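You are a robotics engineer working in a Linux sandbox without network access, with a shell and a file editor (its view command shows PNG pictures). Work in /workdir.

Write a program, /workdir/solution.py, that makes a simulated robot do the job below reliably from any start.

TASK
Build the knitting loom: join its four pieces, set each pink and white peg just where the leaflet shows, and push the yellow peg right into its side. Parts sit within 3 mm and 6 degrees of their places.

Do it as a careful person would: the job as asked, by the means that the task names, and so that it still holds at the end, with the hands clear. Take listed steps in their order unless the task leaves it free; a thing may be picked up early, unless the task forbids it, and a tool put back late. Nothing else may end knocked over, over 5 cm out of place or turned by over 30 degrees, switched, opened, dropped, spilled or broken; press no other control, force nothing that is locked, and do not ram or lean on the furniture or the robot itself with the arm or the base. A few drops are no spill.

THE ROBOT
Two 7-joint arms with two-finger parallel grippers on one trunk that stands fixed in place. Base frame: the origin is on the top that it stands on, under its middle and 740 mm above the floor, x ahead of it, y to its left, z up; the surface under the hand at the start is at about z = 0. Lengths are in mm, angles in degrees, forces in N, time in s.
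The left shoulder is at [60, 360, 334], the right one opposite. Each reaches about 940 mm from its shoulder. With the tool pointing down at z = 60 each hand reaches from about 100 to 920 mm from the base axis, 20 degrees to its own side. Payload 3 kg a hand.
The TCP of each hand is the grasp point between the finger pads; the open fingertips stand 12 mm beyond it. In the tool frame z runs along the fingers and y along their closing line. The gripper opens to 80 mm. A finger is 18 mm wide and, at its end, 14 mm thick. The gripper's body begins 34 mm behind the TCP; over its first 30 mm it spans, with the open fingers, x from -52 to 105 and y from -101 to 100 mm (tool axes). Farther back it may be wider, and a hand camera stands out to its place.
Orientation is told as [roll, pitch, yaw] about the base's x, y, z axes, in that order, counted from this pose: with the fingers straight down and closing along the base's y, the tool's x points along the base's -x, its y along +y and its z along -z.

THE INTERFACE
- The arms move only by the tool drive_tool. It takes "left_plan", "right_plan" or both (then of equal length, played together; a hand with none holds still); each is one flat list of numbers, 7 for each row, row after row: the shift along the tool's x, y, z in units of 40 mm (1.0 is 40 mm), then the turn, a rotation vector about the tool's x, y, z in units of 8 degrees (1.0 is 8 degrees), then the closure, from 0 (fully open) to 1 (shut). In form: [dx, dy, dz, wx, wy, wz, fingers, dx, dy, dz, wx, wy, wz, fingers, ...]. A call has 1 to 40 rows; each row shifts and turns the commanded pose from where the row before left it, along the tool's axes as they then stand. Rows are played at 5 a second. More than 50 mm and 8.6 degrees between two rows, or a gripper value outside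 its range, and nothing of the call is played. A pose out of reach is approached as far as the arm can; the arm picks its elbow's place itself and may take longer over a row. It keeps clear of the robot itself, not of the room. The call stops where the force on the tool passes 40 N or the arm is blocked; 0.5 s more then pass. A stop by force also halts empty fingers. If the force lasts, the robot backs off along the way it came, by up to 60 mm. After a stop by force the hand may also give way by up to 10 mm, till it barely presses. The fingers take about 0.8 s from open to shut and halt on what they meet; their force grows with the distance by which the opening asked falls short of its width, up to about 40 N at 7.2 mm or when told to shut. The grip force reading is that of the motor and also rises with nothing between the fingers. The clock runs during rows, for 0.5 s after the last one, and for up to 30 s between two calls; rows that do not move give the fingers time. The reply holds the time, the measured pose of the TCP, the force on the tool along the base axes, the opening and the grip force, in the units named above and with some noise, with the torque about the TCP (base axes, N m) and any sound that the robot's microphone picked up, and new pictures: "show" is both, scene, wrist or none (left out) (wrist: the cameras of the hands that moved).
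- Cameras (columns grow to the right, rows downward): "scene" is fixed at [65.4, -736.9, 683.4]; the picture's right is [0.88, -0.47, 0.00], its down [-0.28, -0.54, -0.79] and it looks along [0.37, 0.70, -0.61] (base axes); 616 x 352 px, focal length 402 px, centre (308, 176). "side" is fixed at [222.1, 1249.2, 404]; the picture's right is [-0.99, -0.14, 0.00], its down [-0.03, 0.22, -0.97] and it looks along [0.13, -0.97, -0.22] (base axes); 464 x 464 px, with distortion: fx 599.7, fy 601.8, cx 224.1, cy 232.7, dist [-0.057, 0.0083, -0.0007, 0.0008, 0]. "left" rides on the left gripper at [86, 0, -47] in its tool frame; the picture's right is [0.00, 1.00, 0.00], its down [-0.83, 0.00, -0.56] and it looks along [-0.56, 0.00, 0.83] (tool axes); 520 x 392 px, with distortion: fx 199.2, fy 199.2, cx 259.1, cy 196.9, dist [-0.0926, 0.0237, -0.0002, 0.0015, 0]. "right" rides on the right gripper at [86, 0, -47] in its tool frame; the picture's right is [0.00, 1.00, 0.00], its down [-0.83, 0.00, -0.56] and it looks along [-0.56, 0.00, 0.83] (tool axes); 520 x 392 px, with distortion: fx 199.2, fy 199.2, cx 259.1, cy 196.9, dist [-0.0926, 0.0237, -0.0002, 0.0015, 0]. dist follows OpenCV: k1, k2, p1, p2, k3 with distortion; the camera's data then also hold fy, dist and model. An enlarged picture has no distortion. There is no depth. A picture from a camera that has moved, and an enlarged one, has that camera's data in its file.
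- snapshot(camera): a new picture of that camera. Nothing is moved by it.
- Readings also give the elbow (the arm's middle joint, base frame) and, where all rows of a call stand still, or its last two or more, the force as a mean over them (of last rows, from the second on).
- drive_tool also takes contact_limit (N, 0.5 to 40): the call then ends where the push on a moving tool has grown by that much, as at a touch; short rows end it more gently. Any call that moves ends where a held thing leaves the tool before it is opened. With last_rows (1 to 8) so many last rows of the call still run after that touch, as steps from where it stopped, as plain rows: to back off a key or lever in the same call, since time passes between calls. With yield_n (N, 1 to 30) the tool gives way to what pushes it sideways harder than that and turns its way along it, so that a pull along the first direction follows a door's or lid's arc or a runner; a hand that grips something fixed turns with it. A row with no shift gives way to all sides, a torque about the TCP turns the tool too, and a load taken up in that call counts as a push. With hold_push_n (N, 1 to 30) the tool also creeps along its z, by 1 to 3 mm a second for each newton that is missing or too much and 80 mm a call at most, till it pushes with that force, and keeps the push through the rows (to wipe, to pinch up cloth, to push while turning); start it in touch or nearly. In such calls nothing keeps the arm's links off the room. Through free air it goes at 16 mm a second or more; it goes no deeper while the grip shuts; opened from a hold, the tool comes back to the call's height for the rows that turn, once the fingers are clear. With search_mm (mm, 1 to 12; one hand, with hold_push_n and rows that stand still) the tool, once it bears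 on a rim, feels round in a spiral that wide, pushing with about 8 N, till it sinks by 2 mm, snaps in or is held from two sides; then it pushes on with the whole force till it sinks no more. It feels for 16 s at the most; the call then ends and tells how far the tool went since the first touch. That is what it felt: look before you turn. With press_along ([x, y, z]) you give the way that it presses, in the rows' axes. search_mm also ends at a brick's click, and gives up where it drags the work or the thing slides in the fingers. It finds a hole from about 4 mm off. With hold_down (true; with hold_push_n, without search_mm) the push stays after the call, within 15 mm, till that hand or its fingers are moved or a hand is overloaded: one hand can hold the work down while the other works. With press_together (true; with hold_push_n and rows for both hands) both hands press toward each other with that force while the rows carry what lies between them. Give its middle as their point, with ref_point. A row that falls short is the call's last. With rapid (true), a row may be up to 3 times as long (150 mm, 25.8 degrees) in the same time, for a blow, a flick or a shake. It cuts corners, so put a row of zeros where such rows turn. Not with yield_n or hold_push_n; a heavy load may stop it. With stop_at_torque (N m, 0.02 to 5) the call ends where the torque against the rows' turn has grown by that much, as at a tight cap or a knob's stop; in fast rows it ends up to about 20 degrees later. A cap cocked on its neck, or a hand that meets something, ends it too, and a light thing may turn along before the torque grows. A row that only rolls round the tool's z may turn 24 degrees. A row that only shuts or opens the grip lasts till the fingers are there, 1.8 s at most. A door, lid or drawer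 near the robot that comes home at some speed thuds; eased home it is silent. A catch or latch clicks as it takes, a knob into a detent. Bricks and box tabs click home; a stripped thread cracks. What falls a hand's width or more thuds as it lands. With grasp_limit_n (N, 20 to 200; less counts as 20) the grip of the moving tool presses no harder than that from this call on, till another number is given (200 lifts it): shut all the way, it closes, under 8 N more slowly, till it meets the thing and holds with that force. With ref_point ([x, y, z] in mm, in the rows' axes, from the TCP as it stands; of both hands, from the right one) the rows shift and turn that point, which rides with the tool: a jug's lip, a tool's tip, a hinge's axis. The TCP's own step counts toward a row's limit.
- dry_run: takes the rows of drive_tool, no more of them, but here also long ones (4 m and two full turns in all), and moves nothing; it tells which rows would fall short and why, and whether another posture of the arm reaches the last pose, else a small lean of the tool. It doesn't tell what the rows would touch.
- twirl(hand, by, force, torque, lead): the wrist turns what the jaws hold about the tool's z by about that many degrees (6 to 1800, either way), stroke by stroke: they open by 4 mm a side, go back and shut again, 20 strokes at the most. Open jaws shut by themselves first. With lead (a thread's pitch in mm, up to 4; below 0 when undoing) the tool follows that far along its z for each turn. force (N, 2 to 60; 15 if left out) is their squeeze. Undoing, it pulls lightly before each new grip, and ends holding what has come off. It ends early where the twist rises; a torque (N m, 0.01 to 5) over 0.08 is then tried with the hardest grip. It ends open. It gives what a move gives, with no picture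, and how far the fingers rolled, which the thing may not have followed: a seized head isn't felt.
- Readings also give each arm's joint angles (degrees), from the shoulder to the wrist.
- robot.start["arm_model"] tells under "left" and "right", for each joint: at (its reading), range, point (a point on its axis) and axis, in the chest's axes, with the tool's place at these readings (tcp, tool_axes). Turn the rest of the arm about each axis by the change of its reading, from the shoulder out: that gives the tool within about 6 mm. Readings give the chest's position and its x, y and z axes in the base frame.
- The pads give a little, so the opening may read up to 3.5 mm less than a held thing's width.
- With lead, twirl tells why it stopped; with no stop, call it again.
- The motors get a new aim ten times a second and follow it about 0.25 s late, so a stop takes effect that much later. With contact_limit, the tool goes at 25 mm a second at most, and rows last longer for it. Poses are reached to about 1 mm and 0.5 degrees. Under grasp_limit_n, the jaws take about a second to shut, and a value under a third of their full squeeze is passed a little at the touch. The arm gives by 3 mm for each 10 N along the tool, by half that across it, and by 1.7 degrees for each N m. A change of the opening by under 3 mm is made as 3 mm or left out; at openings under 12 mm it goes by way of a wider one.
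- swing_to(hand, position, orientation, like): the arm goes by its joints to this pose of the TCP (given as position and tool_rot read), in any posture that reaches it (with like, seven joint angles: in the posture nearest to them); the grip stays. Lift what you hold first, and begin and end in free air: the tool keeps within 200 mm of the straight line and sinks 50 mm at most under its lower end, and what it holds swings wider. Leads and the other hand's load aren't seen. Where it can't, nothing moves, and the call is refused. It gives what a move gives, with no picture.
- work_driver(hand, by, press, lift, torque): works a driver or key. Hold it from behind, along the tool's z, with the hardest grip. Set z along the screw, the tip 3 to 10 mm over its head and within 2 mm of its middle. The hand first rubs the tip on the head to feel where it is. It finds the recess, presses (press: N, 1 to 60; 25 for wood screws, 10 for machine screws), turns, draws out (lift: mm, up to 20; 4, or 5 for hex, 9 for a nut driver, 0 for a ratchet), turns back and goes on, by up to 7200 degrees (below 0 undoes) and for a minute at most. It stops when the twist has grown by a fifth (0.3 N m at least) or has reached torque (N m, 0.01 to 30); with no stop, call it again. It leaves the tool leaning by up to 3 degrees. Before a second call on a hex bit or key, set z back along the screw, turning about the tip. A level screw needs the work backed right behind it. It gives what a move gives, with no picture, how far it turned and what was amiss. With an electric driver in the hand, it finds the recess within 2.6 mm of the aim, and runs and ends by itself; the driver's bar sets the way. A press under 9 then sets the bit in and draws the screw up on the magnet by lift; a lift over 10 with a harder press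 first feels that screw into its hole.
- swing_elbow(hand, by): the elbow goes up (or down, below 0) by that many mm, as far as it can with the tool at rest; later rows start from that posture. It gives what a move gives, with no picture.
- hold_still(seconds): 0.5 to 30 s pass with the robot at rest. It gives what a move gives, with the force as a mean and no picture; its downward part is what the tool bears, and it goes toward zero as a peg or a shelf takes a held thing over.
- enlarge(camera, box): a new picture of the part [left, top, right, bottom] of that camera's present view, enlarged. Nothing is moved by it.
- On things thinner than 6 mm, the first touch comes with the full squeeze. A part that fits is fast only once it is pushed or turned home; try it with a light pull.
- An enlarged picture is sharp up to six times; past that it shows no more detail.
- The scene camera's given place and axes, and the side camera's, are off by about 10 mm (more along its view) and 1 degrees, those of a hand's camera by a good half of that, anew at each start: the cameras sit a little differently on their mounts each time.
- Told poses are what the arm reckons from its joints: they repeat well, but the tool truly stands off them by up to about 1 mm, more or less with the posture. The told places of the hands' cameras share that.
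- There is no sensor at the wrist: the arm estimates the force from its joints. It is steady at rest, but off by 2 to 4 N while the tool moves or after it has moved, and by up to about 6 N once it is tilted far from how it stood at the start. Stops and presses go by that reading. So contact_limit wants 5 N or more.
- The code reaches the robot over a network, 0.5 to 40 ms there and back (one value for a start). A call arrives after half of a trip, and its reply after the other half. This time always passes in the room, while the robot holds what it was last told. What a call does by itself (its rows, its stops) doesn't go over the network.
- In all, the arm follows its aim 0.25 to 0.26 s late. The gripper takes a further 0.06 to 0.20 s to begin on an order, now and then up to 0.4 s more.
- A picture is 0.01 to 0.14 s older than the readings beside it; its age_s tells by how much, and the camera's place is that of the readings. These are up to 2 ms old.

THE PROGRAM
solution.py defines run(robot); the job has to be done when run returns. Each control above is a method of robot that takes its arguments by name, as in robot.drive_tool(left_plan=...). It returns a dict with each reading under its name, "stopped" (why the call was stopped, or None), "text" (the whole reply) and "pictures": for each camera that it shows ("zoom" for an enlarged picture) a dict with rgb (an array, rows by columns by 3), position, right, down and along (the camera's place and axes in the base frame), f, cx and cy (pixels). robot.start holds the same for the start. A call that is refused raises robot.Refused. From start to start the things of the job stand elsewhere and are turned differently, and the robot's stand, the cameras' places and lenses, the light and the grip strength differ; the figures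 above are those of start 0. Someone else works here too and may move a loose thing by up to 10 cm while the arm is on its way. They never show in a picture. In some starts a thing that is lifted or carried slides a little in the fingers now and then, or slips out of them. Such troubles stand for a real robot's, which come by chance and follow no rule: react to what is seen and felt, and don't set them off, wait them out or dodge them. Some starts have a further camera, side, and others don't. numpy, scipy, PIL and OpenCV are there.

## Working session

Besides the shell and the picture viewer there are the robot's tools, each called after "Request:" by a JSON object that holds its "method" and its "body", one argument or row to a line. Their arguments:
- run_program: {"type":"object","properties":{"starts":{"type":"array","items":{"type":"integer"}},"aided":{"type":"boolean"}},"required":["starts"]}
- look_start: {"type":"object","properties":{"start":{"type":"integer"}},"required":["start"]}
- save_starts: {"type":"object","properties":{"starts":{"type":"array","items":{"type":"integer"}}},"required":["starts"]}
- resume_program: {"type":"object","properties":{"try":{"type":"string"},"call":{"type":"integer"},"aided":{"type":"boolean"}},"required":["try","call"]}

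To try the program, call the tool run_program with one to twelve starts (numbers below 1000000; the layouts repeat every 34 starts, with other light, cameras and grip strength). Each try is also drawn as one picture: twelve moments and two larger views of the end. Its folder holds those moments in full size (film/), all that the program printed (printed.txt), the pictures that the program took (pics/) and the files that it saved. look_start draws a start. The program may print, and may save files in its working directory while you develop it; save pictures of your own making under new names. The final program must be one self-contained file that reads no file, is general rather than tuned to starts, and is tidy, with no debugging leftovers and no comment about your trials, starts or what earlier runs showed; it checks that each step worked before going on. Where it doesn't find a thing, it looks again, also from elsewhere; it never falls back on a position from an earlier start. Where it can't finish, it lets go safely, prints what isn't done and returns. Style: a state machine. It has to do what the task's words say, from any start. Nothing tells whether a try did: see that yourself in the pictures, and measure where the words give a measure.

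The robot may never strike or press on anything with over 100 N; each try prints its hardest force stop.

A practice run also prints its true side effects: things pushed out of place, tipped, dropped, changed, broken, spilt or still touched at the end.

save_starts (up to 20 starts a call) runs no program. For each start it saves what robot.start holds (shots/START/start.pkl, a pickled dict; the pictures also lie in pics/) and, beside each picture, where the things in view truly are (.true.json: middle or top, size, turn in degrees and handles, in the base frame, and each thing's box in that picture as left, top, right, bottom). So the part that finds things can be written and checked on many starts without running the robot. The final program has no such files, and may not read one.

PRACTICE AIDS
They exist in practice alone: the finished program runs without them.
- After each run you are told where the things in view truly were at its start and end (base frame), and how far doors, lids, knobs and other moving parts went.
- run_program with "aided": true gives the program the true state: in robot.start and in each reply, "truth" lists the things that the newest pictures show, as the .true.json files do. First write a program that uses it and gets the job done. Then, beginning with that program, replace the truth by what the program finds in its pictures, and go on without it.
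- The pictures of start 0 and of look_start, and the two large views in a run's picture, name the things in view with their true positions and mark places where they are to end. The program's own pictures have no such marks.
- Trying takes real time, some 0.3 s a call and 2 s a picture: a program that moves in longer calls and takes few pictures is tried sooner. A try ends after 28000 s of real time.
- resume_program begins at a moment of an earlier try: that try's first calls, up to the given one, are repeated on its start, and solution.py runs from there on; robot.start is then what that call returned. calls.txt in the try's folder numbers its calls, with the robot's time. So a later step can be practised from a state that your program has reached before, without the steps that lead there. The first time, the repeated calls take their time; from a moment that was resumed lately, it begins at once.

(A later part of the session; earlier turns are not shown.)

```bash
cd /workdir && python3 dev/sum.py 060_start196; cat runs/060_start196/log.txt | cut -c1-260 | head -150; ls runs/060_start196 | head -80
```

```text
== 060_start196

   found {'wood_f': 2, 'teal_f': 3, 'purple_f': 1, 'pink': 7, 'white': 4, 'yellow': 1} lying 1 seated 0 MB 381
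   found {'wood_f': 3, 'teal_f': 3, 'purple_f': 1, 'pink': 7, 'white': 7, 'yellow': 1} lying 1 seated 0 MB 439
   site [375.  45.] -30.0
 105 purple bar r c0.4 L-0/-0 
   !! ! 114 drive_tool stopped in row 4 (right hand): the held thing left the tool; the commanded pose is now the  [
   !! CARRY call 113 TROUBLE the right hand did not arrive: stopped in row 4 (right hand): the held thing left the tool; the commanded pose is now the measured one
   found {'wood_f': 3, 'teal_f': 3, 'purple_f': 1, 'pink': 7, 'white': 7, 'yellow': 1} lying 1 seated 0 MB 443
   site [375.  45.] -30.0
 168 purple bar r c0.6 L-0/-0 
 190 right bend r c0.3 L-0/-0 
   !! FETCH call 191 TROUBLE the teal bend is not where it was
   found {'wood_f': 3, 'purple_f': 1, 'teal_f': 3, 'pink': 7, 'white': 7, 'yellow': 1} lying 1 seated 1 MB 443
 248 right bend l c0.4 L-0/-0 
   !! CARRY call 256 TROUBLE the teal bend is not seen in the hand
   found {'wood_f': 3, 'purple_f': 1, 'teal_f': 3, 'pink': 7, 'white': 7, 'yellow': 1} lying 1 seated 1 MB 444
 314 right bend r c0.6 L-0/-0 
   !! CARRY call 322 TROUBLE the teal bend is not seen in the hand
PARK call 329 clock 411.1 real 650
SURVEY call 0 clock 0.0 real 0
  found {'wood_f': 2, 'teal_f': 3, 'purple_f': 1, 'pink': 7, 'white': 4, 'yellow': 1} lying 1 seated 0 MB 381
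SURVEY call 53 clock 31.1 real 156
  found {'wood_f': 3, 'teal_f': 3, 'purple_f': 1, 'pink': 7, 'white': 7, 'yellow': 1} lying 1 seated 0 MB 439
CHOOSE call 102 clock 86.8 real 276
FIND_SIDE_HOLE call 102 clock 86.8 real 276
      fit 105 P purple r 6 q 1.0 n 276 [-0.37 -0.01 -0.36] [ 0.11  0.27 -0.19]
  side hole contrast 0.0
CHOOSE call 105 clock 113.2 real 286
PLAN_SITE call 105 clock 113.2 real 286
  site [375.  45.] -30.0
CHOOSE call 105 clock 113.2 real 304
  task purple bar [ 269. -751.    0.] -> purple bar [350.   2.   0.] right cost 0.4 pick [-62. 443.  14. -62.  -0.   0.] put [ 51. 463.  14.  99.  -0.   0.]
FETCH call 106 clock 113.2 real 311
      fit 109 P purple r 6 q 0.91 n 232 [ 0.46 -0.14 -0.65] [-0.21  0.21  0.  ]
      fit 109 P purple r 6 q 0.91 n 232 [ 0.05  0.05 -0.64] [-0.2   0.21  0.  ]
      fit 112 P purple r 3 q 0.94 n 214 [ 0.25  0.38 -0.4 ] [-0.07  0.02  0.  ]
CARRY call 113 clock 142.0 real 318
    ! 114 drive_tool stopped in row 4 (right hand): the held thing left the tool; the commanded pose is now the  [([270.2, -749.6, 98.4], [1.9, -1.1, -4.0])]
  TROUBLE the right hand did not arrive: stopped in row 4 (right hand): the held thing left the tool; the commanded pose is now the measured one
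RECOVER call 114 clock 143.1 real 319
SURVEY call 117 clock 146.8 real 321
  found {'wood_f': 3, 'teal_f': 3, 'purple_f': 1, 'pink': 7, 'white': 7, 'yellow': 1} lying 1 seated 0 MB 443
CHOOSE call 168 clock 178.6 real 375
PLAN_SITE call 168 clock 178.6 real 375
  site [375.  45.] -30.0
CHOOSE call 168 clock 178.6 real 398
  task purple bar [ 272. -753.    0.] -> purple bar [350.   2.   0.] right cost 0.6 pick [-62. 447.  14. 119.  -0.   0.] put [ 51. 463.  14. -81.  -0.   0.]
FETCH call 169 clock 178.6 real 408
      fit 172 P purple r 6 q 0.98 n 230 [-0.26 -0.06  0.25] [-0.04 -0.04 -0.04]
      fit 172 P purple r 6 q 0.98 n 230 [-0.01  0.01  0.25] [-0.04 -0.03 -0.  ]
      fit 175 P purple r 3 q 0.93 n 214 [-0.25  0.58 -0.48] [-0.   -0.14  0.04]
CARRY call 176 clock 218.6 real 416
      fit 178 P purple r 2 q 0.92 n 194 [0.1  0.02 0.51] [-0.04 -0.05  0.08]
      fit 180 P purple r 2 q 0.9 n 194 [-0.03 -0.05  0.53] [ 0.11 -0.08  0.07]
      fit 180 P purple r 2 q 0.83 n 192 [ 0.04 -0.06 -2.33] [0.02 0.14 0.09]
      fit 180 P purple r 2 q 0.17 n 194 [-2.39  1.08 -0.19] [ 0.36 -2.11  0.07]
      fit 180 P purple r 2 q 0.45 n 214 [ 0.42 -0.45  2.42] [ 0.35 -0.81  0.43]
AIM call 181 clock 229.8 real 436
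      fit 182 P purple r 2 q 0.89 n 194 [ 0.08 -0.06  0.48] [ 0.37 -0.04  0.03]
      fit 182 P purple r 2 q 0.65 n 192 [ 0.02  0.04 -1.95] [-0.    0.54 -0.09]
      fit 182 P purple r 2 q 0.09 n 192 [-2.24 -0.03 -1.2 ] [-0.26 -2.45 -0.1 ]
      fit 182 P purple r 2 q 0.46 n 214 [ 0.4  -0.34  2.43] [-0.09 -0.69  0.39]
LAY call 182 clock 229.8 real 436
RELEASE call 184 clock 232.6 real 439
CHECK call 186 clock 235.0 real 441
      fit 187 P purple r 6 q 0.98 n 230 [-0.27 -0.34 -0.74] [-0.07  0.08 -0.09]
CHOOSE call 187 clock 235.0 real 442
FIND_SIDE_HOLE call 187 clock 235.0 real 442
      fit 190 P purple r 6 q 1.0 n 273 [ 0.22 -0.4  -0.62] [-0.63  0.17 -0.11]
  side hole contrast 0.32
CHOOSE call 190 clock 238.9 real 445
  task teal bend [ 523. -126.    0.] -> right bend [425.  15.   0.] right cost 0.27 pick [ 22. 487.  14. -38.  -0.   0.] put [ 40. 512.  14. -11.  -0.   0.]
FETCH call 191 clock 238.9 real 445
      fit 194 P teal r 6 q 0.1 n 236 [-0.5  -0.    0.09] [ 0.05 -0.06  0.67]
  TROUBLE the teal bend is not where it was
RECOVER call 194 clock 243.7 real 448
SURVEY call 197 clock 247.4 real 451
  found {'wood_f': 3, 'purple_f': 1, 'teal_f': 3, 'pink': 7, 'white': 7, 'yellow': 1} lying 1 seated 1 MB 443
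CHOOSE call 248 clock 276.8 real 512
  task teal bend [ 440. -116.    0.] -> right bend [426.  16.   0.] left cost 0.44 pick [-55. 640.  14.  40.  -0.   0.] put [-45. 550.  14.  74.  -0.   0.]
FETCH call 249 clock 276.8 real 520
      fit 252 P teal r 6 q 0.93 n 241 [ 0.04  1.59 -0.34] [ 0.   -0.09  0.08]
      fit 252 P teal r 6 q 0.93 n 241 [-0.04  0.01 -0.32] [ 0.01 -0.07  0.  ]
      fit 255 P teal r 3 q 0.83 n 169 [-0.63 -0.1  -0.08] [ 0.08 -0.21  0.11]
CARRY call 256 clock 312.1 real 529
      fit 258 P teal r 2 q 0.08 n 173 [ 1.1   0.44 -0.44] [ 0.27  0.49 -0.27]
      fit 258 P teal r 2 q 0.08 n 165 [ 1.1   0.51 -0.47] [-0.39  0.74  0.17]
      fit 258 P teal r 2 q 0.08 n 172 [ 0.31  0.2  -0.19] [-0.65 -0.25 -0.27]
      fit 258 P teal r 2 q 0.06 n 173 [ 0.99 -0.32  0.39] [ 0.11  0.29 -0.07]
      fit 258 P teal r 9 q 0.09 n 235 [-2.78 -0.87  5.88] [ 0.79 15.32 -2.54]
      fit 258 P teal r 12 q 0.17 n 246 [5.51 0.53 1.64] [ 1.13 27.06 -0.28]
  TROUBLE the teal bend is not seen in the hand
RECOVER call 258 clock 313.5 real 531
    ! 260 drive_tool stopped in row 40 (left hand): the force on the tool changed by as much as was asked; the   [([426.6, -162.4, 20.3], [-0.6, -3.0, 0.9])]
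SURVEY call 263 clock 327.3 real 542
  found {'wood_f': 3, 'purple_f': 1, 'teal_f': 3, 'pink': 7, 'white': 7, 'yellow': 1} lying 1 seated 1 MB 444
CHOOSE call 314 clock 363.1 real 619
  task teal bend [ 440. -116.    0.] -> right bend [426.  15.   0.] right cost 0.6 pick [ 29. 410.  14. -53.  -0.   0.] put [ 41. 500.  14. -26.  -0.   0.]
FETCH call 315 clock 363.1 real 630
      fit 318 P teal r 6 q 0.91 n 270 [-0.77  0.59 -0.31] [ 0.03  0.09 -0.08]
      fit 318 P teal r 6 q 0.9 n 270 [ 0.01 -0.   -0.29] [ 0.02  0.09 -0.  ]
      fit 321 P teal r 3 q 0.82 n 182 [-0.02  0.25 -0.86] [-0.12 -0.15  0.09]
CARRY call 322 clock 397.6 real 637
      fit 324 P teal r 2 q 0.05 n 191 [-0.3  -0.59 -0.01] [-0.66  0.52 -0.13]
      fit 324 P teal r 2 q 0.05 n 182 [-0.8  -0.16  0.07] [ 0.26  1.91 -0.71]
      fit 324 P teal r 2 q 0.08 n 184 [-0.5   0.1  -0.08] [ 0.31  0.48 -0.37]
      fit 324 P teal r 2 q 0.06 n 195 [-0.35 -0.51 -0.07] [-0.06  0.14 -0.54]
      fit 324 P teal r 9 q 0.1 n 185 [ 5.35 -0.77 -7.66] [-0.6  -0.83 -0.54]
      fit 324 P teal r 12 q 0.1 n 171 [-1.56 -0.62  2.64] [-0.8  10.37 -0.89]
  TROUBLE the teal bend is not seen in the hand
RECOVER call 324 clock 398.9 real 639
    ! 326 drive_tool stopped in row 30 (right hand): the force on the tool changed by as much as was asked; the  [([418.7, -161.1, 66.4], [-0.3, 0.7, -2.0])]
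PARK call 329 clock 411.1 real 650
calls.txt
d0105_find_side_hole.jpg
d0109_fetch.jpg
d0112_fetch.jpg
d0172_fetch.jpg
d0175_fetch.jpg
d0178_carry.jpg
d0180_carry.jpg
d0182_aim.jpg
d0187_check.jpg
d0190_find_side_hole.jpg
d0194_fetch.jpg
d0252_fetch.jpg
d0255_fetch.jpg
d0258_carry.jpg
d0318_fetch.jpg
d0321_fetch.jpg
d0324_carry.jpg
film
film.png
log.txt
pics
printed.txt
solution.py
st0053_swept.pkl
st0102_choose.pkl
st0102_swept.pkl
st0105_choose.pkl
st0106_fetch.pkl
st0113_carry.pkl
st0114_recover.pkl
st0168_choose.pkl
st0168_swept.pkl
st0169_fetch.pkl
st0176_carry.pkl
st0187_choose.pkl
st0190_choose.pkl
st0191_fetch.pkl
st0194_recover.pkl
st0248_choose.pkl
st0248_swept.pkl
st0249_fetch.pkl
st0256_carry.pkl
st0258_recover.pkl
st0314_choose.pkl
st0314_swept.pkl
st0315_fetch.pkl
st0322_carry.pkl
st0324_recover.pkl
```

```bash
cd /workdir && cat src/70_job.py
```

```text
# ---------------------------------------------------------------- the job

class State(Enum):
    SURVEY = auto()
    CHOOSE = auto()
    FIND_SIDE_HOLE = auto()
    PLAN_SITE = auto()
    FETCH = auto()
    SHOVE = auto()
    CARRY = auto()
    AIM = auto()
    LAY = auto()
    ENTER = auto()
    SEAT = auto()
    RELEASE = auto()
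    CHECK = auto()
    INSPECT = auto()
    RECOVER = auto()
    PARK = auto()
    END = auto()


SURVEY_BEARINGS = {"right": (-80, -45, -10, 25, 60), "left": (-45, -10, 25, 60)}
MOST_SETBACKS = 6
MOST_TASKS = 60
EASY = 6.0
TOUCH = 10.0
HOVER = 2.5
BITE = 8.5
SEARCH = ((0, 0), (0, 0), (0.9, 0), (-0.9, 0), (0, 0.9), (0, -0.9), (1.8, 0), (-1.8, 0))
FAIR, POOR = 0.55, 0.3
IN_HAND = (1.5, 0.7, 0.7, 0.7, 1.5, 0.7)
SLIPPED = (5, 1, 5, 1.5, 10, 1.5)
TUMBLED = (5, 5, 1.5, 4, 4, 8)
# What may have become of a held thing: how far it has sunk, the slack and the reach of its fit, and how unlikely it is.
SLIPS = ((0, IN_HAND, 2, 0.0), (3, IN_HAND, 2, 0.1), (6, IN_HAND, 2, 0.1), (-3, IN_HAND, 2, 0.1),
         (0, SLIPPED, 9, 0.15), (8, SLIPPED, 12, 0.25))


class Job:
    """The state machine.  Each state has a method of its name, which returns the next state or raises Trouble."""

    def __init__(self, robot):
        self.rig = Rig(robot)
        self.things = []
        self.clutter = None
        self.loom = Loom()
        self.side_hole_sought = False
        self.task = None
        self.gripped = None
        self.held = None
        self.misses = 0
        self.surveys = 0
        self.history = []
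        self.most_seated = 0
        self.setbacks = 0
        self.failures = Counter()

    def run(self):
        state = State.SURVEY
        while state is not State.END:
            try:
                state = getattr(self, state.name.lower())()
            except Trouble as trouble:
                print(f"{state.name}: {trouble}")
                self.setbacks += 1
                state = State.RECOVER if self.setbacks < MOST_SETBACKS + 3 else State.END
        missing = [seat for seat in KINDS if seat not in self.loom.parts]
        print("Not done: " + ", ".join(missing) if missing else "The loom is built.")

    # -------- finding out

    def survey(self):
        """Maps the table with both cameras and works out how far the loom has got."""
        views = self.sweep((0, 12, -12)[self.surveys % 3])
        plan = Plan(views, WHOLE_TABLE if self.surveys else WORK_AREA)
        if self.clutter is None:
            calibrate_on_fingers(views)
            calibrate_on_things(views, find_flats(plan, 14))
        if len(self.loom.pieces) > 1:
            follow_loom(plan, list(self.loom.parts.values()))
        things = find_flats(plan, 5, self.things)
        if len(self.loom.pieces) < len(PIECES):
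            things = review_pieces(plan, things)
        for colour in ("pink", "white", "yellow"):
            things += find_pegs(plan, colour, things, self.things)
        things += ([cradle_under(peg) for peg in of_kind(things, PEG, "yellow") if on_cradle(peg)]
                   or of_kind(self.things, CRADLE, "wood"))
        self.recognise(things)
        self.things, self.clutter = things, Clutter(views, things)
        self.surveys += 1
        unseen = [kind for kind, count in STOCK.items() if len(of_kind(things, *kind)) < count]
        return State.SURVEY if unseen and self.surveys % 3 else State.CHOOSE

    def sweep(self, shift):
        """Pictures of the whole table, taken at bearings that are shifted by so much."""
        self.clear_away(*self.rig.arms)
        views = []
        for arm in self.rig.arms:
            arm.grip(OPEN)
            for bearing in SURVEY_BEARINGS[arm.name]:
                arm.perch(bearing + shift)
                views += arm.tiles()
            arm.perch(arm.PARKING)
        return views

    def recognise(self, things):
        """Carries what is known over to newly found things: the purple bar's front, and seated pegs now hidden."""
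        before, now = ([bar for bar in of_kind(found, BAR, "purple") if not bar.tumbled]
                       for found in (self.things, things))
        if before and now and before[0].pose[:3, 0] @ now[0].pose[:3, 0] < 0:
            now[0].pose = now[0].pose @ frame(yaw=180)
        stayed = before and now and np.abs(before[0].bounds - now[0].bounds).max() < 20
        loom = Loom.recognised(things, now[0]) if now else Loom()
        for seat in set(self.loom.parts) - set(loom.parts) - set(PIECES):
            if loom.berth(seat) and len(of_kind(things, *KINDS[seat])) < STOCK[KINDS[seat]]:
                things.append(Thing(*KINDS[seat], loom.berth(seat).pose))
                loom.take(seat, things[-1])
        self.loom = loom if len(loom.parts) > 1 or (stayed and self.loom.parts) else Loom()
        self.side_hole_sought &= bool(stayed or self.loom.parts)

    def find_side_hole(self):
        """Looks at a long side of the purple bar, and turns the bar's frame if the hole is on the other."""
        bar = self.some(self.things, BAR, "purple")[0]
        room = self.planner.room()
        choices = []
        for turn in (frame(), frame(yaw=180)):
            hole = bar.pose @ turn @ SIDE_HOLE
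            choices += [(cost + 60 * bool(arm.parked), arm, tool, turn)
                        for cost, arm, tool in vantages(room, self.rig.arms, hole[:3, 3], heading(hole[:3, 2]))[:4]]
        for _, arm, tool, turn in sorted(choices, key=lambda choice: choice[0]):
            if self.can_travel(arm, tool):
                arm.move(*self.way_to(arm, tool))
                view = arm.look(bar.bounds)
                self.refit(bar, view, 6)
                if side_hole_contrast(view, bar.pose @ turn) < 0.08:
                    turn = turn @ frame(yaw=180)
                bar.pose = bar.pose @ turn
                if turn[0, 0] < 0:
                    self.loom = Loom()
                break
        self.side_hole_sought = True
        return State.CHOOSE

    # -------- deciding

    @property
    def planner(self):
        return Planner(self.rig.arms, self.clutter, self.things)

    @staticmethod
    def some(things, shape, colour):
        found = of_kind(things, shape, colour)
        if not found:
            raise Trouble(f"no {Thing(shape, colour, frame()).name} is to be seen")
        return found

    def plan_site(self):
        self.loom.site = self.planner.choose_site()
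        if self.loom.site is None:
            raise Trouble("there is no room for the loom")
        return State.CHOOSE

    def choose(self):
        """Picks the next task in the leaflet's order."""
        self.task = None
        open_seats = [[seat for seat in step if seat not in self.loom.parts] for step in STEPS]
        seats = next((seats for seats in open_seats if seats), None)
        if seats is None:
            return State.INSPECT
        if len(self.history) >= MOST_TASKS:
            return State.PARK
        if not self.side_hole_sought and not self.some(self.things, BAR, "purple")[0].tumbled:
            return State.FIND_SIDE_HOLE
        if self.loom.site is None:
            return State.PLAN_SITE
        self.task = next(filter(self.can_do, self.options(seats)), None)
        if self.task is None:
            raise Trouble(f"found no way to set the {seats[0]}")
        self.history.append(self.task)
        return State.FETCH

    def options(self, seats):
        """Tasks, the best first, that clear the site, or else bring a thing to one of these seats or nearer to it."""
        planner, model = self.planner, Loom.finished(self.loom.site)
        loose = [thing for thing in self.things
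                 if thing.shape in (BAR, BEND, PEG) and thing not in self.loom.parts.values()]
        due = self.some(loose, *KINDS[seats[0]])
        berths = [self.loom.berth(seat) for seat in seats]
        for thing, berth in itertools.product(due, berths):
            if self.loom.engaged(berth, thing):
                yield from self.best(planner.tasks([thing], [berth]))
        for thing in loose:
            amiss = seats[0] in PIECES and (thing.tumbled or in_the_way(thing, model))
            if due != [thing] and (amiss or planner.hemmed_in(thing, model)):
                own = [model.berth(seat) for seat in self.loom.open_seats(thing)]
                yield from self.best(planner.detours(thing, own, model))
        direct = self.best(planner.tasks(due, berths))
        easy = [task for task in direct if self.reluctance(task) < EASY]
        yield from easy
        detours = [task for thing in due for task in planner.detours(thing, berths, model)]
        yield from self.best(direct[len(easy):] + detours)
        if due[0].shape is BAR:
            yield from self.best(planner.shoves(due[0]))

    def best(self, tasks):
        """The most promising tasks; few of them take a thing with the same arm and grasp."""
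        kept, alike = [], Counter()
        for task in sorted(tasks, key=self.reluctance):
            alike[task.thing, task.arm, task.grasp] += 1
            kept += [task] * (alike[task.thing, task.arm, task.grasp] <= 3)
        return kept[:36]

    def reluctance(self, task):
        """A task's cost, with what speaks against it now: pegs in a rack can wait, and detours shouldn't repeat."""
        repeats = sum(old.thing is task.thing and abs(old.berth.pose[2, 2] - task.berth.pose[2, 2]) < 0.5
                      for old in self.history)
        return (task.cost + racked(task.thing) + (3 + 4 * repeats) * (not task.berth.seat) + 0.5 * bool(task.arm.parked)
                + 2.5 * self.failures[task.arm, task.grasp, task.berth.seat])

    def can_do(self, task):
        """Whether there is a clear way to the thing and on to its berth, and the arm can follow it."""
        arm, held = task.arm, inv(task.grasp.pose)
        if arm.twisted:
            self.clear_away(arm)
        there = self.planner.room().route(arm, arm.pose, task.over_pick, task.grasp.opening)
        onward = there and self.planner.room([task.thing]).route(arm, task.pick, task.over_berth(held),
                                                                 task.grasp.opening, (task.thing.shape, held))
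        if not onward:
            return False
        self.make_room(arm, task.pick, task.berth.pose)
        if arm.can_follow([*there, task.pick, *onward, task.berth.pose @ task.grasp.pose]):
            return True
        if arm.parked:
            return False
        self.clear_away(arm)
        return self.can_do(task)

    # -------- moving a thing

    def fetch(self):
        """Goes to the thing, finds it anew from above and from close by, and grips it."""
        task, arm = self.task, self.task.arm
        arm.grip(task.grasp.opening)
        arm.move(*self.way_to(arm, task.over_pick))
        task.thing.pose = task.origin
        view = arm.look(task.thing.bounds)
        if self.lies_reversed(task.thing, view):
            return State.CHOOSE
        task.origin = self.refit(task.thing, view, 6)
        arm.move(arm.drift @ raised(task.pick, 45))
        for height in (11, 0) if task.grasp in CRADLE_GRASPS else (0,):
            arm.move(arm.drift @ raised(task.pick, height), step=10, contact_limit=TOUCH)
            task.origin = self.refit(task.thing, arm.look(task.thing.bounds), 3, least=POOR)
        if apart(arm.pose, arm.drift @ task.pick) > 0.7:
            arm.move(arm.drift @ task.pick, step=3)
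        if not task.grasp.opening:
            return State.SHOVE
        arm.grip(0)
        self.held = inv(arm.pose) @ arm.drift @ task.pick @ inv(task.grasp.pose)
        self.held = self.gripped = shifted(self.held, [0, -(self.held @ task.grasp.pose)[1, 3], 0])
        self.check_grip()
        return State.SEAT if self.loom.engaged(task.berth, task.thing) else State.CARRY

    def shove(self):
        task, arm = self.task, self.task.arm
        arm.try_move(arm.drift @ task.berth.pose @ task.grasp.pose, step=4, contact_limit=TOUCH)
        arm.try_move(raised(arm.pose, 72), step=20)
        return State.SURVEY

    def carry(self):
        """Takes the thing to its berth; a piece may swing down, and is looked at before it goes across or sinks."""
        task, arm = self.task, self.task.arm
        way = self.way_to(arm, task.over_berth(self.held), task.thing)
        if task.thing.shape is PEG:
            arm.move(*way)
        else:
            for leg in (way[:2], way[2:-1]):
                arm.move(*leg)
                view = arm.look(carry(arm.pose @ self.held, task.thing.shape.bounds))
                if not self.locate_load(view) and not task.grasp.skew:
                    raise Trouble(f"the {task.thing.name} is not seen in the hand")
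            arm.move(way[-1], step=10, contact_limit=TOUCH)
        self.misses = 0
        return State.AIM

    def aim(self):
        """Finds the thing in the hand and its berth in one wide picture."""
        task = self.task
        self.check_grip()
        view = self.wide_look()
        seen = self.locate_load(view)
        if not task.berth.hosts:
            return State.LAY
        if not seen:
            raise Trouble(f"the {task.thing.name} is not seen in the hand")
        self.locate_loom(view, task.berth.hosts)
        return State.ENTER

    def lay(self):
        """Lowers the thing onto the table until it is there or is felt to touch."""
        task, arm = self.task, self.task.arm
        arm.move(self.tool_for(raised(task.berth.pose, 6)), step=10, contact_limit=TOUCH)
        arm.try_move(self.tool_for(raised(task.berth.pose, -0.3)), step=1.5, contact_limit=TOUCH)
        return State.RELEASE

    def enter(self):
        """Lines the thing up with its berth and feels it in; after a miss it aims a little beside the place."""
        task, arm, berth = self.task, self.task.arm, self.task.berth
        over = task.over_berth(self.held)
        arm.move(self.tool_for(berth.pose @ frame(z=berth.depth + 9)),
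                 self.tool_for(berth.pose @ frame(z=berth.depth + HOVER + 1)), step=10, contact_limit=TOUCH)
        self.push(self.line_up(frame(*SEARCH[self.misses], berth.depth + HOVER)) - berth.depth + BITE)
        height = self.measure()[2, 3]
        if height > berth.depth - BITE / 2 and berth.seat in PEG_SEATS:
            arm.feel_round(-berth.pose[:3, 2])
            height = self.measure()[2, 3]
        if height < berth.depth - BITE / 2:
            return State.SEAT
        arm.move(shifted(arm.pose, (berth.depth + 9 - height) * berth.pose[:3, 2]), arm.drift @ over, step=5)
        self.misses += 1
        if self.misses == len(SEARCH):
            raise Trouble(f"the {task.thing.name} did not go in")
        return State.AIM

    def seat(self):
        """Pushes the thing home; a bend is first turned about its joint, so that its open end will take the bar."""
        task = self.task
        for _ in range(4):
            error = self.measure()
            if task.berth.seat not in BENDS or abs(yaw_of(error)) < 0.2:
                break
< truncated lines 333-336 >
...))
            error = self.measure()
            if error[2, 3] < tolerance:
                return State.RELEASE
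        raise Trouble(f"the {task.thing.name} did not go home")

    def release(self):
        self.let_go()
        return State.CHECK

    def check(self):
        """Looks whether the thing is where it should be; one that is only nearly seated will be gripped again."""
        task, berth = self.task, self.task.berth
        view = task.arm.look(np.vstack([task.thing.bounds] + [host.bounds for host in berth.hosts]))
        if berth.hosts:
            self.locate_loom(view, berth.hosts)
        if task.thing.shape is not PEG:
            self.loom.square_up()
        self.refit(task.thing, view, 6, berth)
        if berth.hosts and not self.loom.engaged(berth, task.thing):
            raise Trouble(f"the {task.thing.name} is not in its seat")
        if berth.seat and (not berth.hosts or self.loom.misfit(berth.seat, task.thing) < SEATED):
            self.loom.take(berth.seat, task.thing)
            self.loom.settle()
        if len(self.loom.parts) > self.most_seated:
            self.most_seated, self.setbacks = len(self.loom.parts), 0
        self.side_hole_sought &= berth.seat != "purple bar"
        return State.CHOOSE

    # -------- ending

    def inspect(self):
        """Looks at the finished loom from all round until each part has been seen in its seat."""
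        doubts = {seat: [] for seat in KINDS}
        for turn in (-55, 125, -145, 35):
            view = doubts and self.view_from(raised(self.loom.site, 20)[:3, 3], yaw_of(self.loom.site) + turn,
                                             np.vstack([thing.bounds for thing in self.loom.parts.values()]))
            if view:
                self.locate_loom(view)
                for seat in list(doubts):
                    self.examine(seat, view, doubts)
        for seat in set(doubts) - set(PIECES):
            peg = self.loom.parts.pop(seat)
            peg.pose = (doubts[seat] or [peg.pose])[0]
        if not all(doubts.values()):
            raise Trouble(f"not seen in their seats: {', '.join(doubts)}")
        return State.CHOOSE if len(self.loom.parts) < len(KINDS) else State.PARK

    def examine(self, seat, view, doubts):
        """Lifts the doubt about a part that is seen in its seat, or notes where else it is seen."""
        thing = self.loom.parts[seat]
        fit = self.fit_resting(thing, view, 4, self.loom.berth(seat))
        if fit.quality > FAIR and self.loom.misfit(seat, replace(thing, pose=fit.pose)) < SEATED:
            del doubts[seat]
        elif fit.quality > FAIR:
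            doubts[seat].append(fit.pose)

    def recover(self):
        """Puts down what a hand still holds, or what has stuck to a pad, and starts afresh from new pictures."""
        task = self.task
        if task:
            self.failures[task.arm, task.grasp, task.berth.seat] += 1
            for _ in range(3):
                if self.held is not None and task.arm.width > 5:
                    self.put_back()
                self.let_go()
                task.arm.grip(0)
                if task.arm.width < 5:
                    break
                self.held = inv(task.grasp.pose)
        self.task = None
        return State.SURVEY if self.setbacks < MOST_SETBACKS else State.PARK

    def put_back(self):
        """Takes the held thing to a place of rest, unless it is in its berth by now; a piece may be hanging down."""
        arm, thing, berth = self.task.arm, self.task.thing, self.task.berth
        thing.pose = inv(arm.drift) @ arm.pose @ self.held
        if self.loom.engaged(berth, thing):
            return
        if berth.hosts and apart(thing.pose, berth.pose) < 30:
            arm.try_move(shifted(arm.pose, 20 * berth.pose[:3, 2]), step=5)
        goal = self.planner.resting_place(self.task) @ inv(self.held)
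        way = self.planner.room([thing]).route(arm, arm.pose, goal, arm.width, (thing.shape, self.held),
                                               high=thing.shape is not PEG)
        if not way or arm.try_move(*way[:-1]):
            goal = raised(arm.pose, -carry(arm.pose @ self.held, thing.shape.bounds)[:, 2].min())
        arm.try_move(goal, step=4, contact_limit=TOUCH)

    def park(self):
        self.clear_away(*self.rig.arms)
        return State.END

    # -------- what the states share: moving

    def way_to(self, arm, goal, load=None):
        self.make_room(arm, goal)
        way = self.planner.room([load] if load else []).route(arm, arm.pose, goal, arm.width,
                                                              load and (load.shape, self.held))
        if not way:
            raise Trouble(f"the {arm.name} hand has no clear way")
        return way

    def can_travel(self, arm, goal):
        self.make_room(arm, goal)
        way = self.planner.room().route(arm, arm.pose, goal, arm.width)
        return bool(way) and arm.can_follow(way)

    def make_room(self, arm, *goals):
        """Parks the other arm, farther round if this one has to work near its shoulder."""
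        other = arm.other
        self.clear_away(other)
        if other.parked == other.PARKING and any(apart(goal, frame(*other.base)) < 280 for goal in goals):
            other.perch(other.FAR_PARKING)

    def clear_away(self, *arms):
        """Takes arms up, in from the wall and out to their own sides."""
        arms = [arm for arm in arms if not arm.parked]
        for arm in arms:
            bearing, _, z, *turns = arm.stance(arm.pose)
            high = arm.pose_at([bearing, 400, 380, *turns])
            way = self.clutter and self.planner.room().route(arm, arm.pose, high, arm.width)
            arm.try_move(*(way or [raised(arm.pose, max(0, 380 - z)), high]))
        for arm in arms[::-1]:
            arm.perch(arm.PARKING)

    def tool_for(self, pose):
        """The tool's pose that brings the held thing to this pose."""
        return self.task.arm.drift @ pose @ inv(self.held)

    def nudge(self, pose):
        """Moves the held thing toward a pose; a small step is cut short, as sticking joints tend to overshoot it."""
        arm = self.task.arm
        step = untwist(inv(arm.pose) @ self.tool_for(pose))
        arm.move(arm.pose @ twist(step - np.clip(0.4 * step, -0.4, 0.4)), step=3)

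    def push(self, distance):
        """Moves the held thing along its berth, gently, and stops at a touch."""
        arm = self.task.arm
        arm.try_move(shifted(arm.pose, -distance * self.task.berth.pose[:3, 2]), step=1.5, contact_limit=TOUCH)
        self.check_grip()

    def line_up(self, target):
        """Steers the held thing to a pose in its berth's frame; gives the height that it has then."""
        berth = self.task.berth
        for tries_left in range(4, -1, -1):
            pose = self.measure()
            miss = carry(pose, berth.mouths) - carry(target, berth.mouths)
            near = np.abs(miss[:, :2]).max() < (0.5 if self.task.thing.shape is PEG else 0.3)
            if not tries_left or (near and np.abs(miss[:, 2]).max() < 1.2):
                return pose[2, 3]
            self.nudge(berth.pose @ target)

    def let_go(self):
        """Opens the fingers and rises; a peg that clings to a pad is first freed by rocking the hand."""
        thing, arm, opening = self.task.thing, self.task.arm, self.task.grasp.opening
        held, self.held, level, width = self.held, None, arm.pose, arm.width
        arm.grip(opening)
        play = (opening - width) / 2
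        for rock in (8, 10, 12) if held is not None and width > 5 else ():
            thing.pose = inv(arm.drift) @ level @ held
            aside = self.offside(thing, play) if thing.shape is PEG else 0
            if abs(aside) < max(play / 2, 1):
                break
            rocked = [level @ frame(pitch=rock), level @ frame(pitch=-rock), level]
            level = level @ frame(y=0.7 * aside)
            arm.try_move(*rocked, level, contact_limit=2 * TOUCH)
        arm.try_move(raised(level, 72), step=20)

    def check_grip(self):
        task, shape = self.task, self.task.thing.shape
        width = shape.box[2][1] if abs(task.grasp.pose[2, 1]) > 0.9 else 12 if shape is PEG else 31
        if abs(task.arm.width - width + 0.5) > 4:
            raise Trouble(f"the {task.thing.name} is not in the grip")

    # -------- what the states share: seeing

    def view_from(self, point, bearing, bounds):
        """A picture of a point and what is round it from about this bearing; None if no hand can get there."""
        choices = vantages(self.planner.room(), self.rig.arms, point, bearing)
        for _, arm, tool in sorted(choices, key=lambda choice: choice[0] + 30 * bool(choice[1].parked))[:6]:
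            if self.can_travel(arm, tool):
                arm.move(*self.way_to(arm, tool))
                return arm.look(bounds)
        return None

    def fit_resting(self, thing, view, reach, berth=None):
        """Fits a thing that rests on the table or in a rack, or a peg that sits in a berth."""
        guess, slack, axes = thing.settled().pose, ON_TABLE, np.eye(4)
        if thing.shape is not PEG:
            slack = TUMBLED if thing.tumbled else ON_TABLE
        elif berth and berth.hosts:
            guess, slack, axes = berth.pose, (1, 1, 4, 1, 1, 0.1), berth.pose
        elif thing.upright:
            slack = (*ON_TABLE[:5], 0.1)
        others = [other for other in neighbours(thing, self.things) if other.shape is not CRADLE]
        return fit_shape(thing.shape, [thing.colour], guess, [view], slack, reach, others, axes)

    def refit(self, thing, view, reach, berth=None, least=FAIR):
        """Finds a thing that is not held where it should be, give or take `reach`, unless it is out of sight."""
        fit = self.fit_resting(thing, view, reach, berth)
        if fit.sought > 25:
            if fit.quality < least:
                raise Trouble(f"the {thing.name} is not where it was")
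            thing.pose = replace(thing, pose=fit.pose).settled().pose
        return thing.pose

    def lies_reversed(self, thing, view):
        """Whether a piece turns out to have its holes on the other face, or a lying peg its head at the other end.

        Its pose is then put right.
        """
        if thing.shape is not PEG:
            pose = self.refit(thing, view, 6)
            thing.pose = faced(thing, [view], neighbours(thing, self.things)).settled().pose
            return thing.pose[:3, 2] @ pose[:3, 2] < 0
        if thing.upright:
            return False
        pose, own = thing.pose, self.fit_resting(thing, view, 6)
        thing.pose = end_for_end(pose)
        other = self.fit_resting(thing, view, 6)
        better = other.quality > max(own.quality + 0.1, FAIR)
        thing.pose = other.pose if better else pose
        return better

    def locate_loom(self, view, hosts=()):
        """Finds the loom as a whole, and then some of its pieces one by one."""
        self.loom.square_up()
        if not any(self.locate(self.loom.pieces, view, reach) for reach in (8, 20)):
            raise Trouble("the loom is not where it was")
        for host in hosts:
            self.locate([host], view, 2)

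    def locate(self, pieces, view, reach):
        """Finds some of the loom's pieces, as one body; tells whether they were seen."""
        group = Group([replace(piece, pose=levelled(piece.pose)) for piece in pieces])
        others = [thing for thing in self.things if thing not in pieces
                  and any(neighbours(piece, [thing]) for piece in pieces)]
        slack = (reach / 2, reach / 2, 0.7, 0.4, 0.4, reach / 2)
        fit = max((fit_shape(group, {piece.colour for piece in pieces}, np.eye(4), [view], slack, span, others)
                   for span in (reach, 0)), key=lambda fit: fit.quality)
        if fit.quality > 0.4:
            for piece, level in zip(pieces, group.things):
                piece.pose = fit.pose @ level.pose
            self.loom.settle()
        return fit.quality > 0.4

    def locate_load(self, view):
        """Finds the held thing in the fingers; tells whether it was seen.

        Its pose at gripping stays the guess for later pictures, unless it has clearly slipped.
        While the loom hides most of it, it is taken to sit in the fingers as it did before.
        """
        thing, best = self.task.thing, POOR
        thing.pose = view.tool @ self.held
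        gripped, others = view.tool @ self.gripped, neighbours(thing, self.loom.parts.values())
        for sunk, slack, reach, doubt in SLIPS:
            if best < 1 - doubt:
                fit = fit_shape(thing.shape, [thing.colour], raised(gripped, -sunk), [view], slack, reach, others,
                                view.tool)
                if fit.sought < 33 and not doubt:
                    return True
                if fit.quality - doubt > best and (fit.quality > FAIR or not doubt):
                    best, thing.pose, self.held = fit.quality - doubt, fit.pose, inv(view.tool) @ fit.pose
                    self.gripped = self.held if doubt else self.gripped
        return best > POOR

    def offside(self, peg, play):
        """How far along the closing line a peg has followed one of the fingers as they opened by `play` each."""
        view = self.task.arm.look(peg.bounds)
        across, others = view.tool[:3, 1], neighbours(peg, self.loom.parts.values())
        fit = max((fit_shape(PEG, [peg.colour], shifted(peg.pose, side * play * across), [view], (2, 2, 2, 4, 4, 4), 3,
                             others, view.tool) for side in (0, -1, 1)), key=lambda fit: fit.quality)
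        return across @ (carry(fit.pose, PEG.middle) - peg.place) if fit.quality > POOR else 0.0

    def wide_look(self):
        task, arm = self.task, self.task.arm
        return arm.look(np.vstack([carry(arm.pose @ self.held, task.thing.shape.bounds)]
                                  + [host.bounds for host in task.berth.hosts]))

    def close_look(self):
        task, arm = self.task, self.task.arm
        eye = carry(arm.pose, MOUNT[:3, 3])
        mouth = min(carry(task.berth.pose @ frame(z=task.berth.depth), task.berth.mouths),
                    key=lambda mouth: norm(mouth - eye))
        load = carry(arm.pose @ self.held, PEG.bounds) if task.thing.shape is PEG else cube(mouth + [0, 0, 12], 12)
        return arm.look(np.vstack([cube(mouth, 24), load]))

    def measure(self):
        """The held thing's pose in its berth's frame, from a close picture if that shows enough of the loom."""
        berth, found = self.task.berth, False
        if berth.seat != YELLOW:
            view = self.close_look()
            self.locate_load(view)
            found = self.locate(berth.hosts, view, 2.5)
        if not found:
            view = self.wide_look()
            self.locate_load(view)
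            self.locate_loom(view, berth.hosts)
        return inv(berth.pose) @ self.task.thing.pose


def run(robot):
    Job(robot).run()
```

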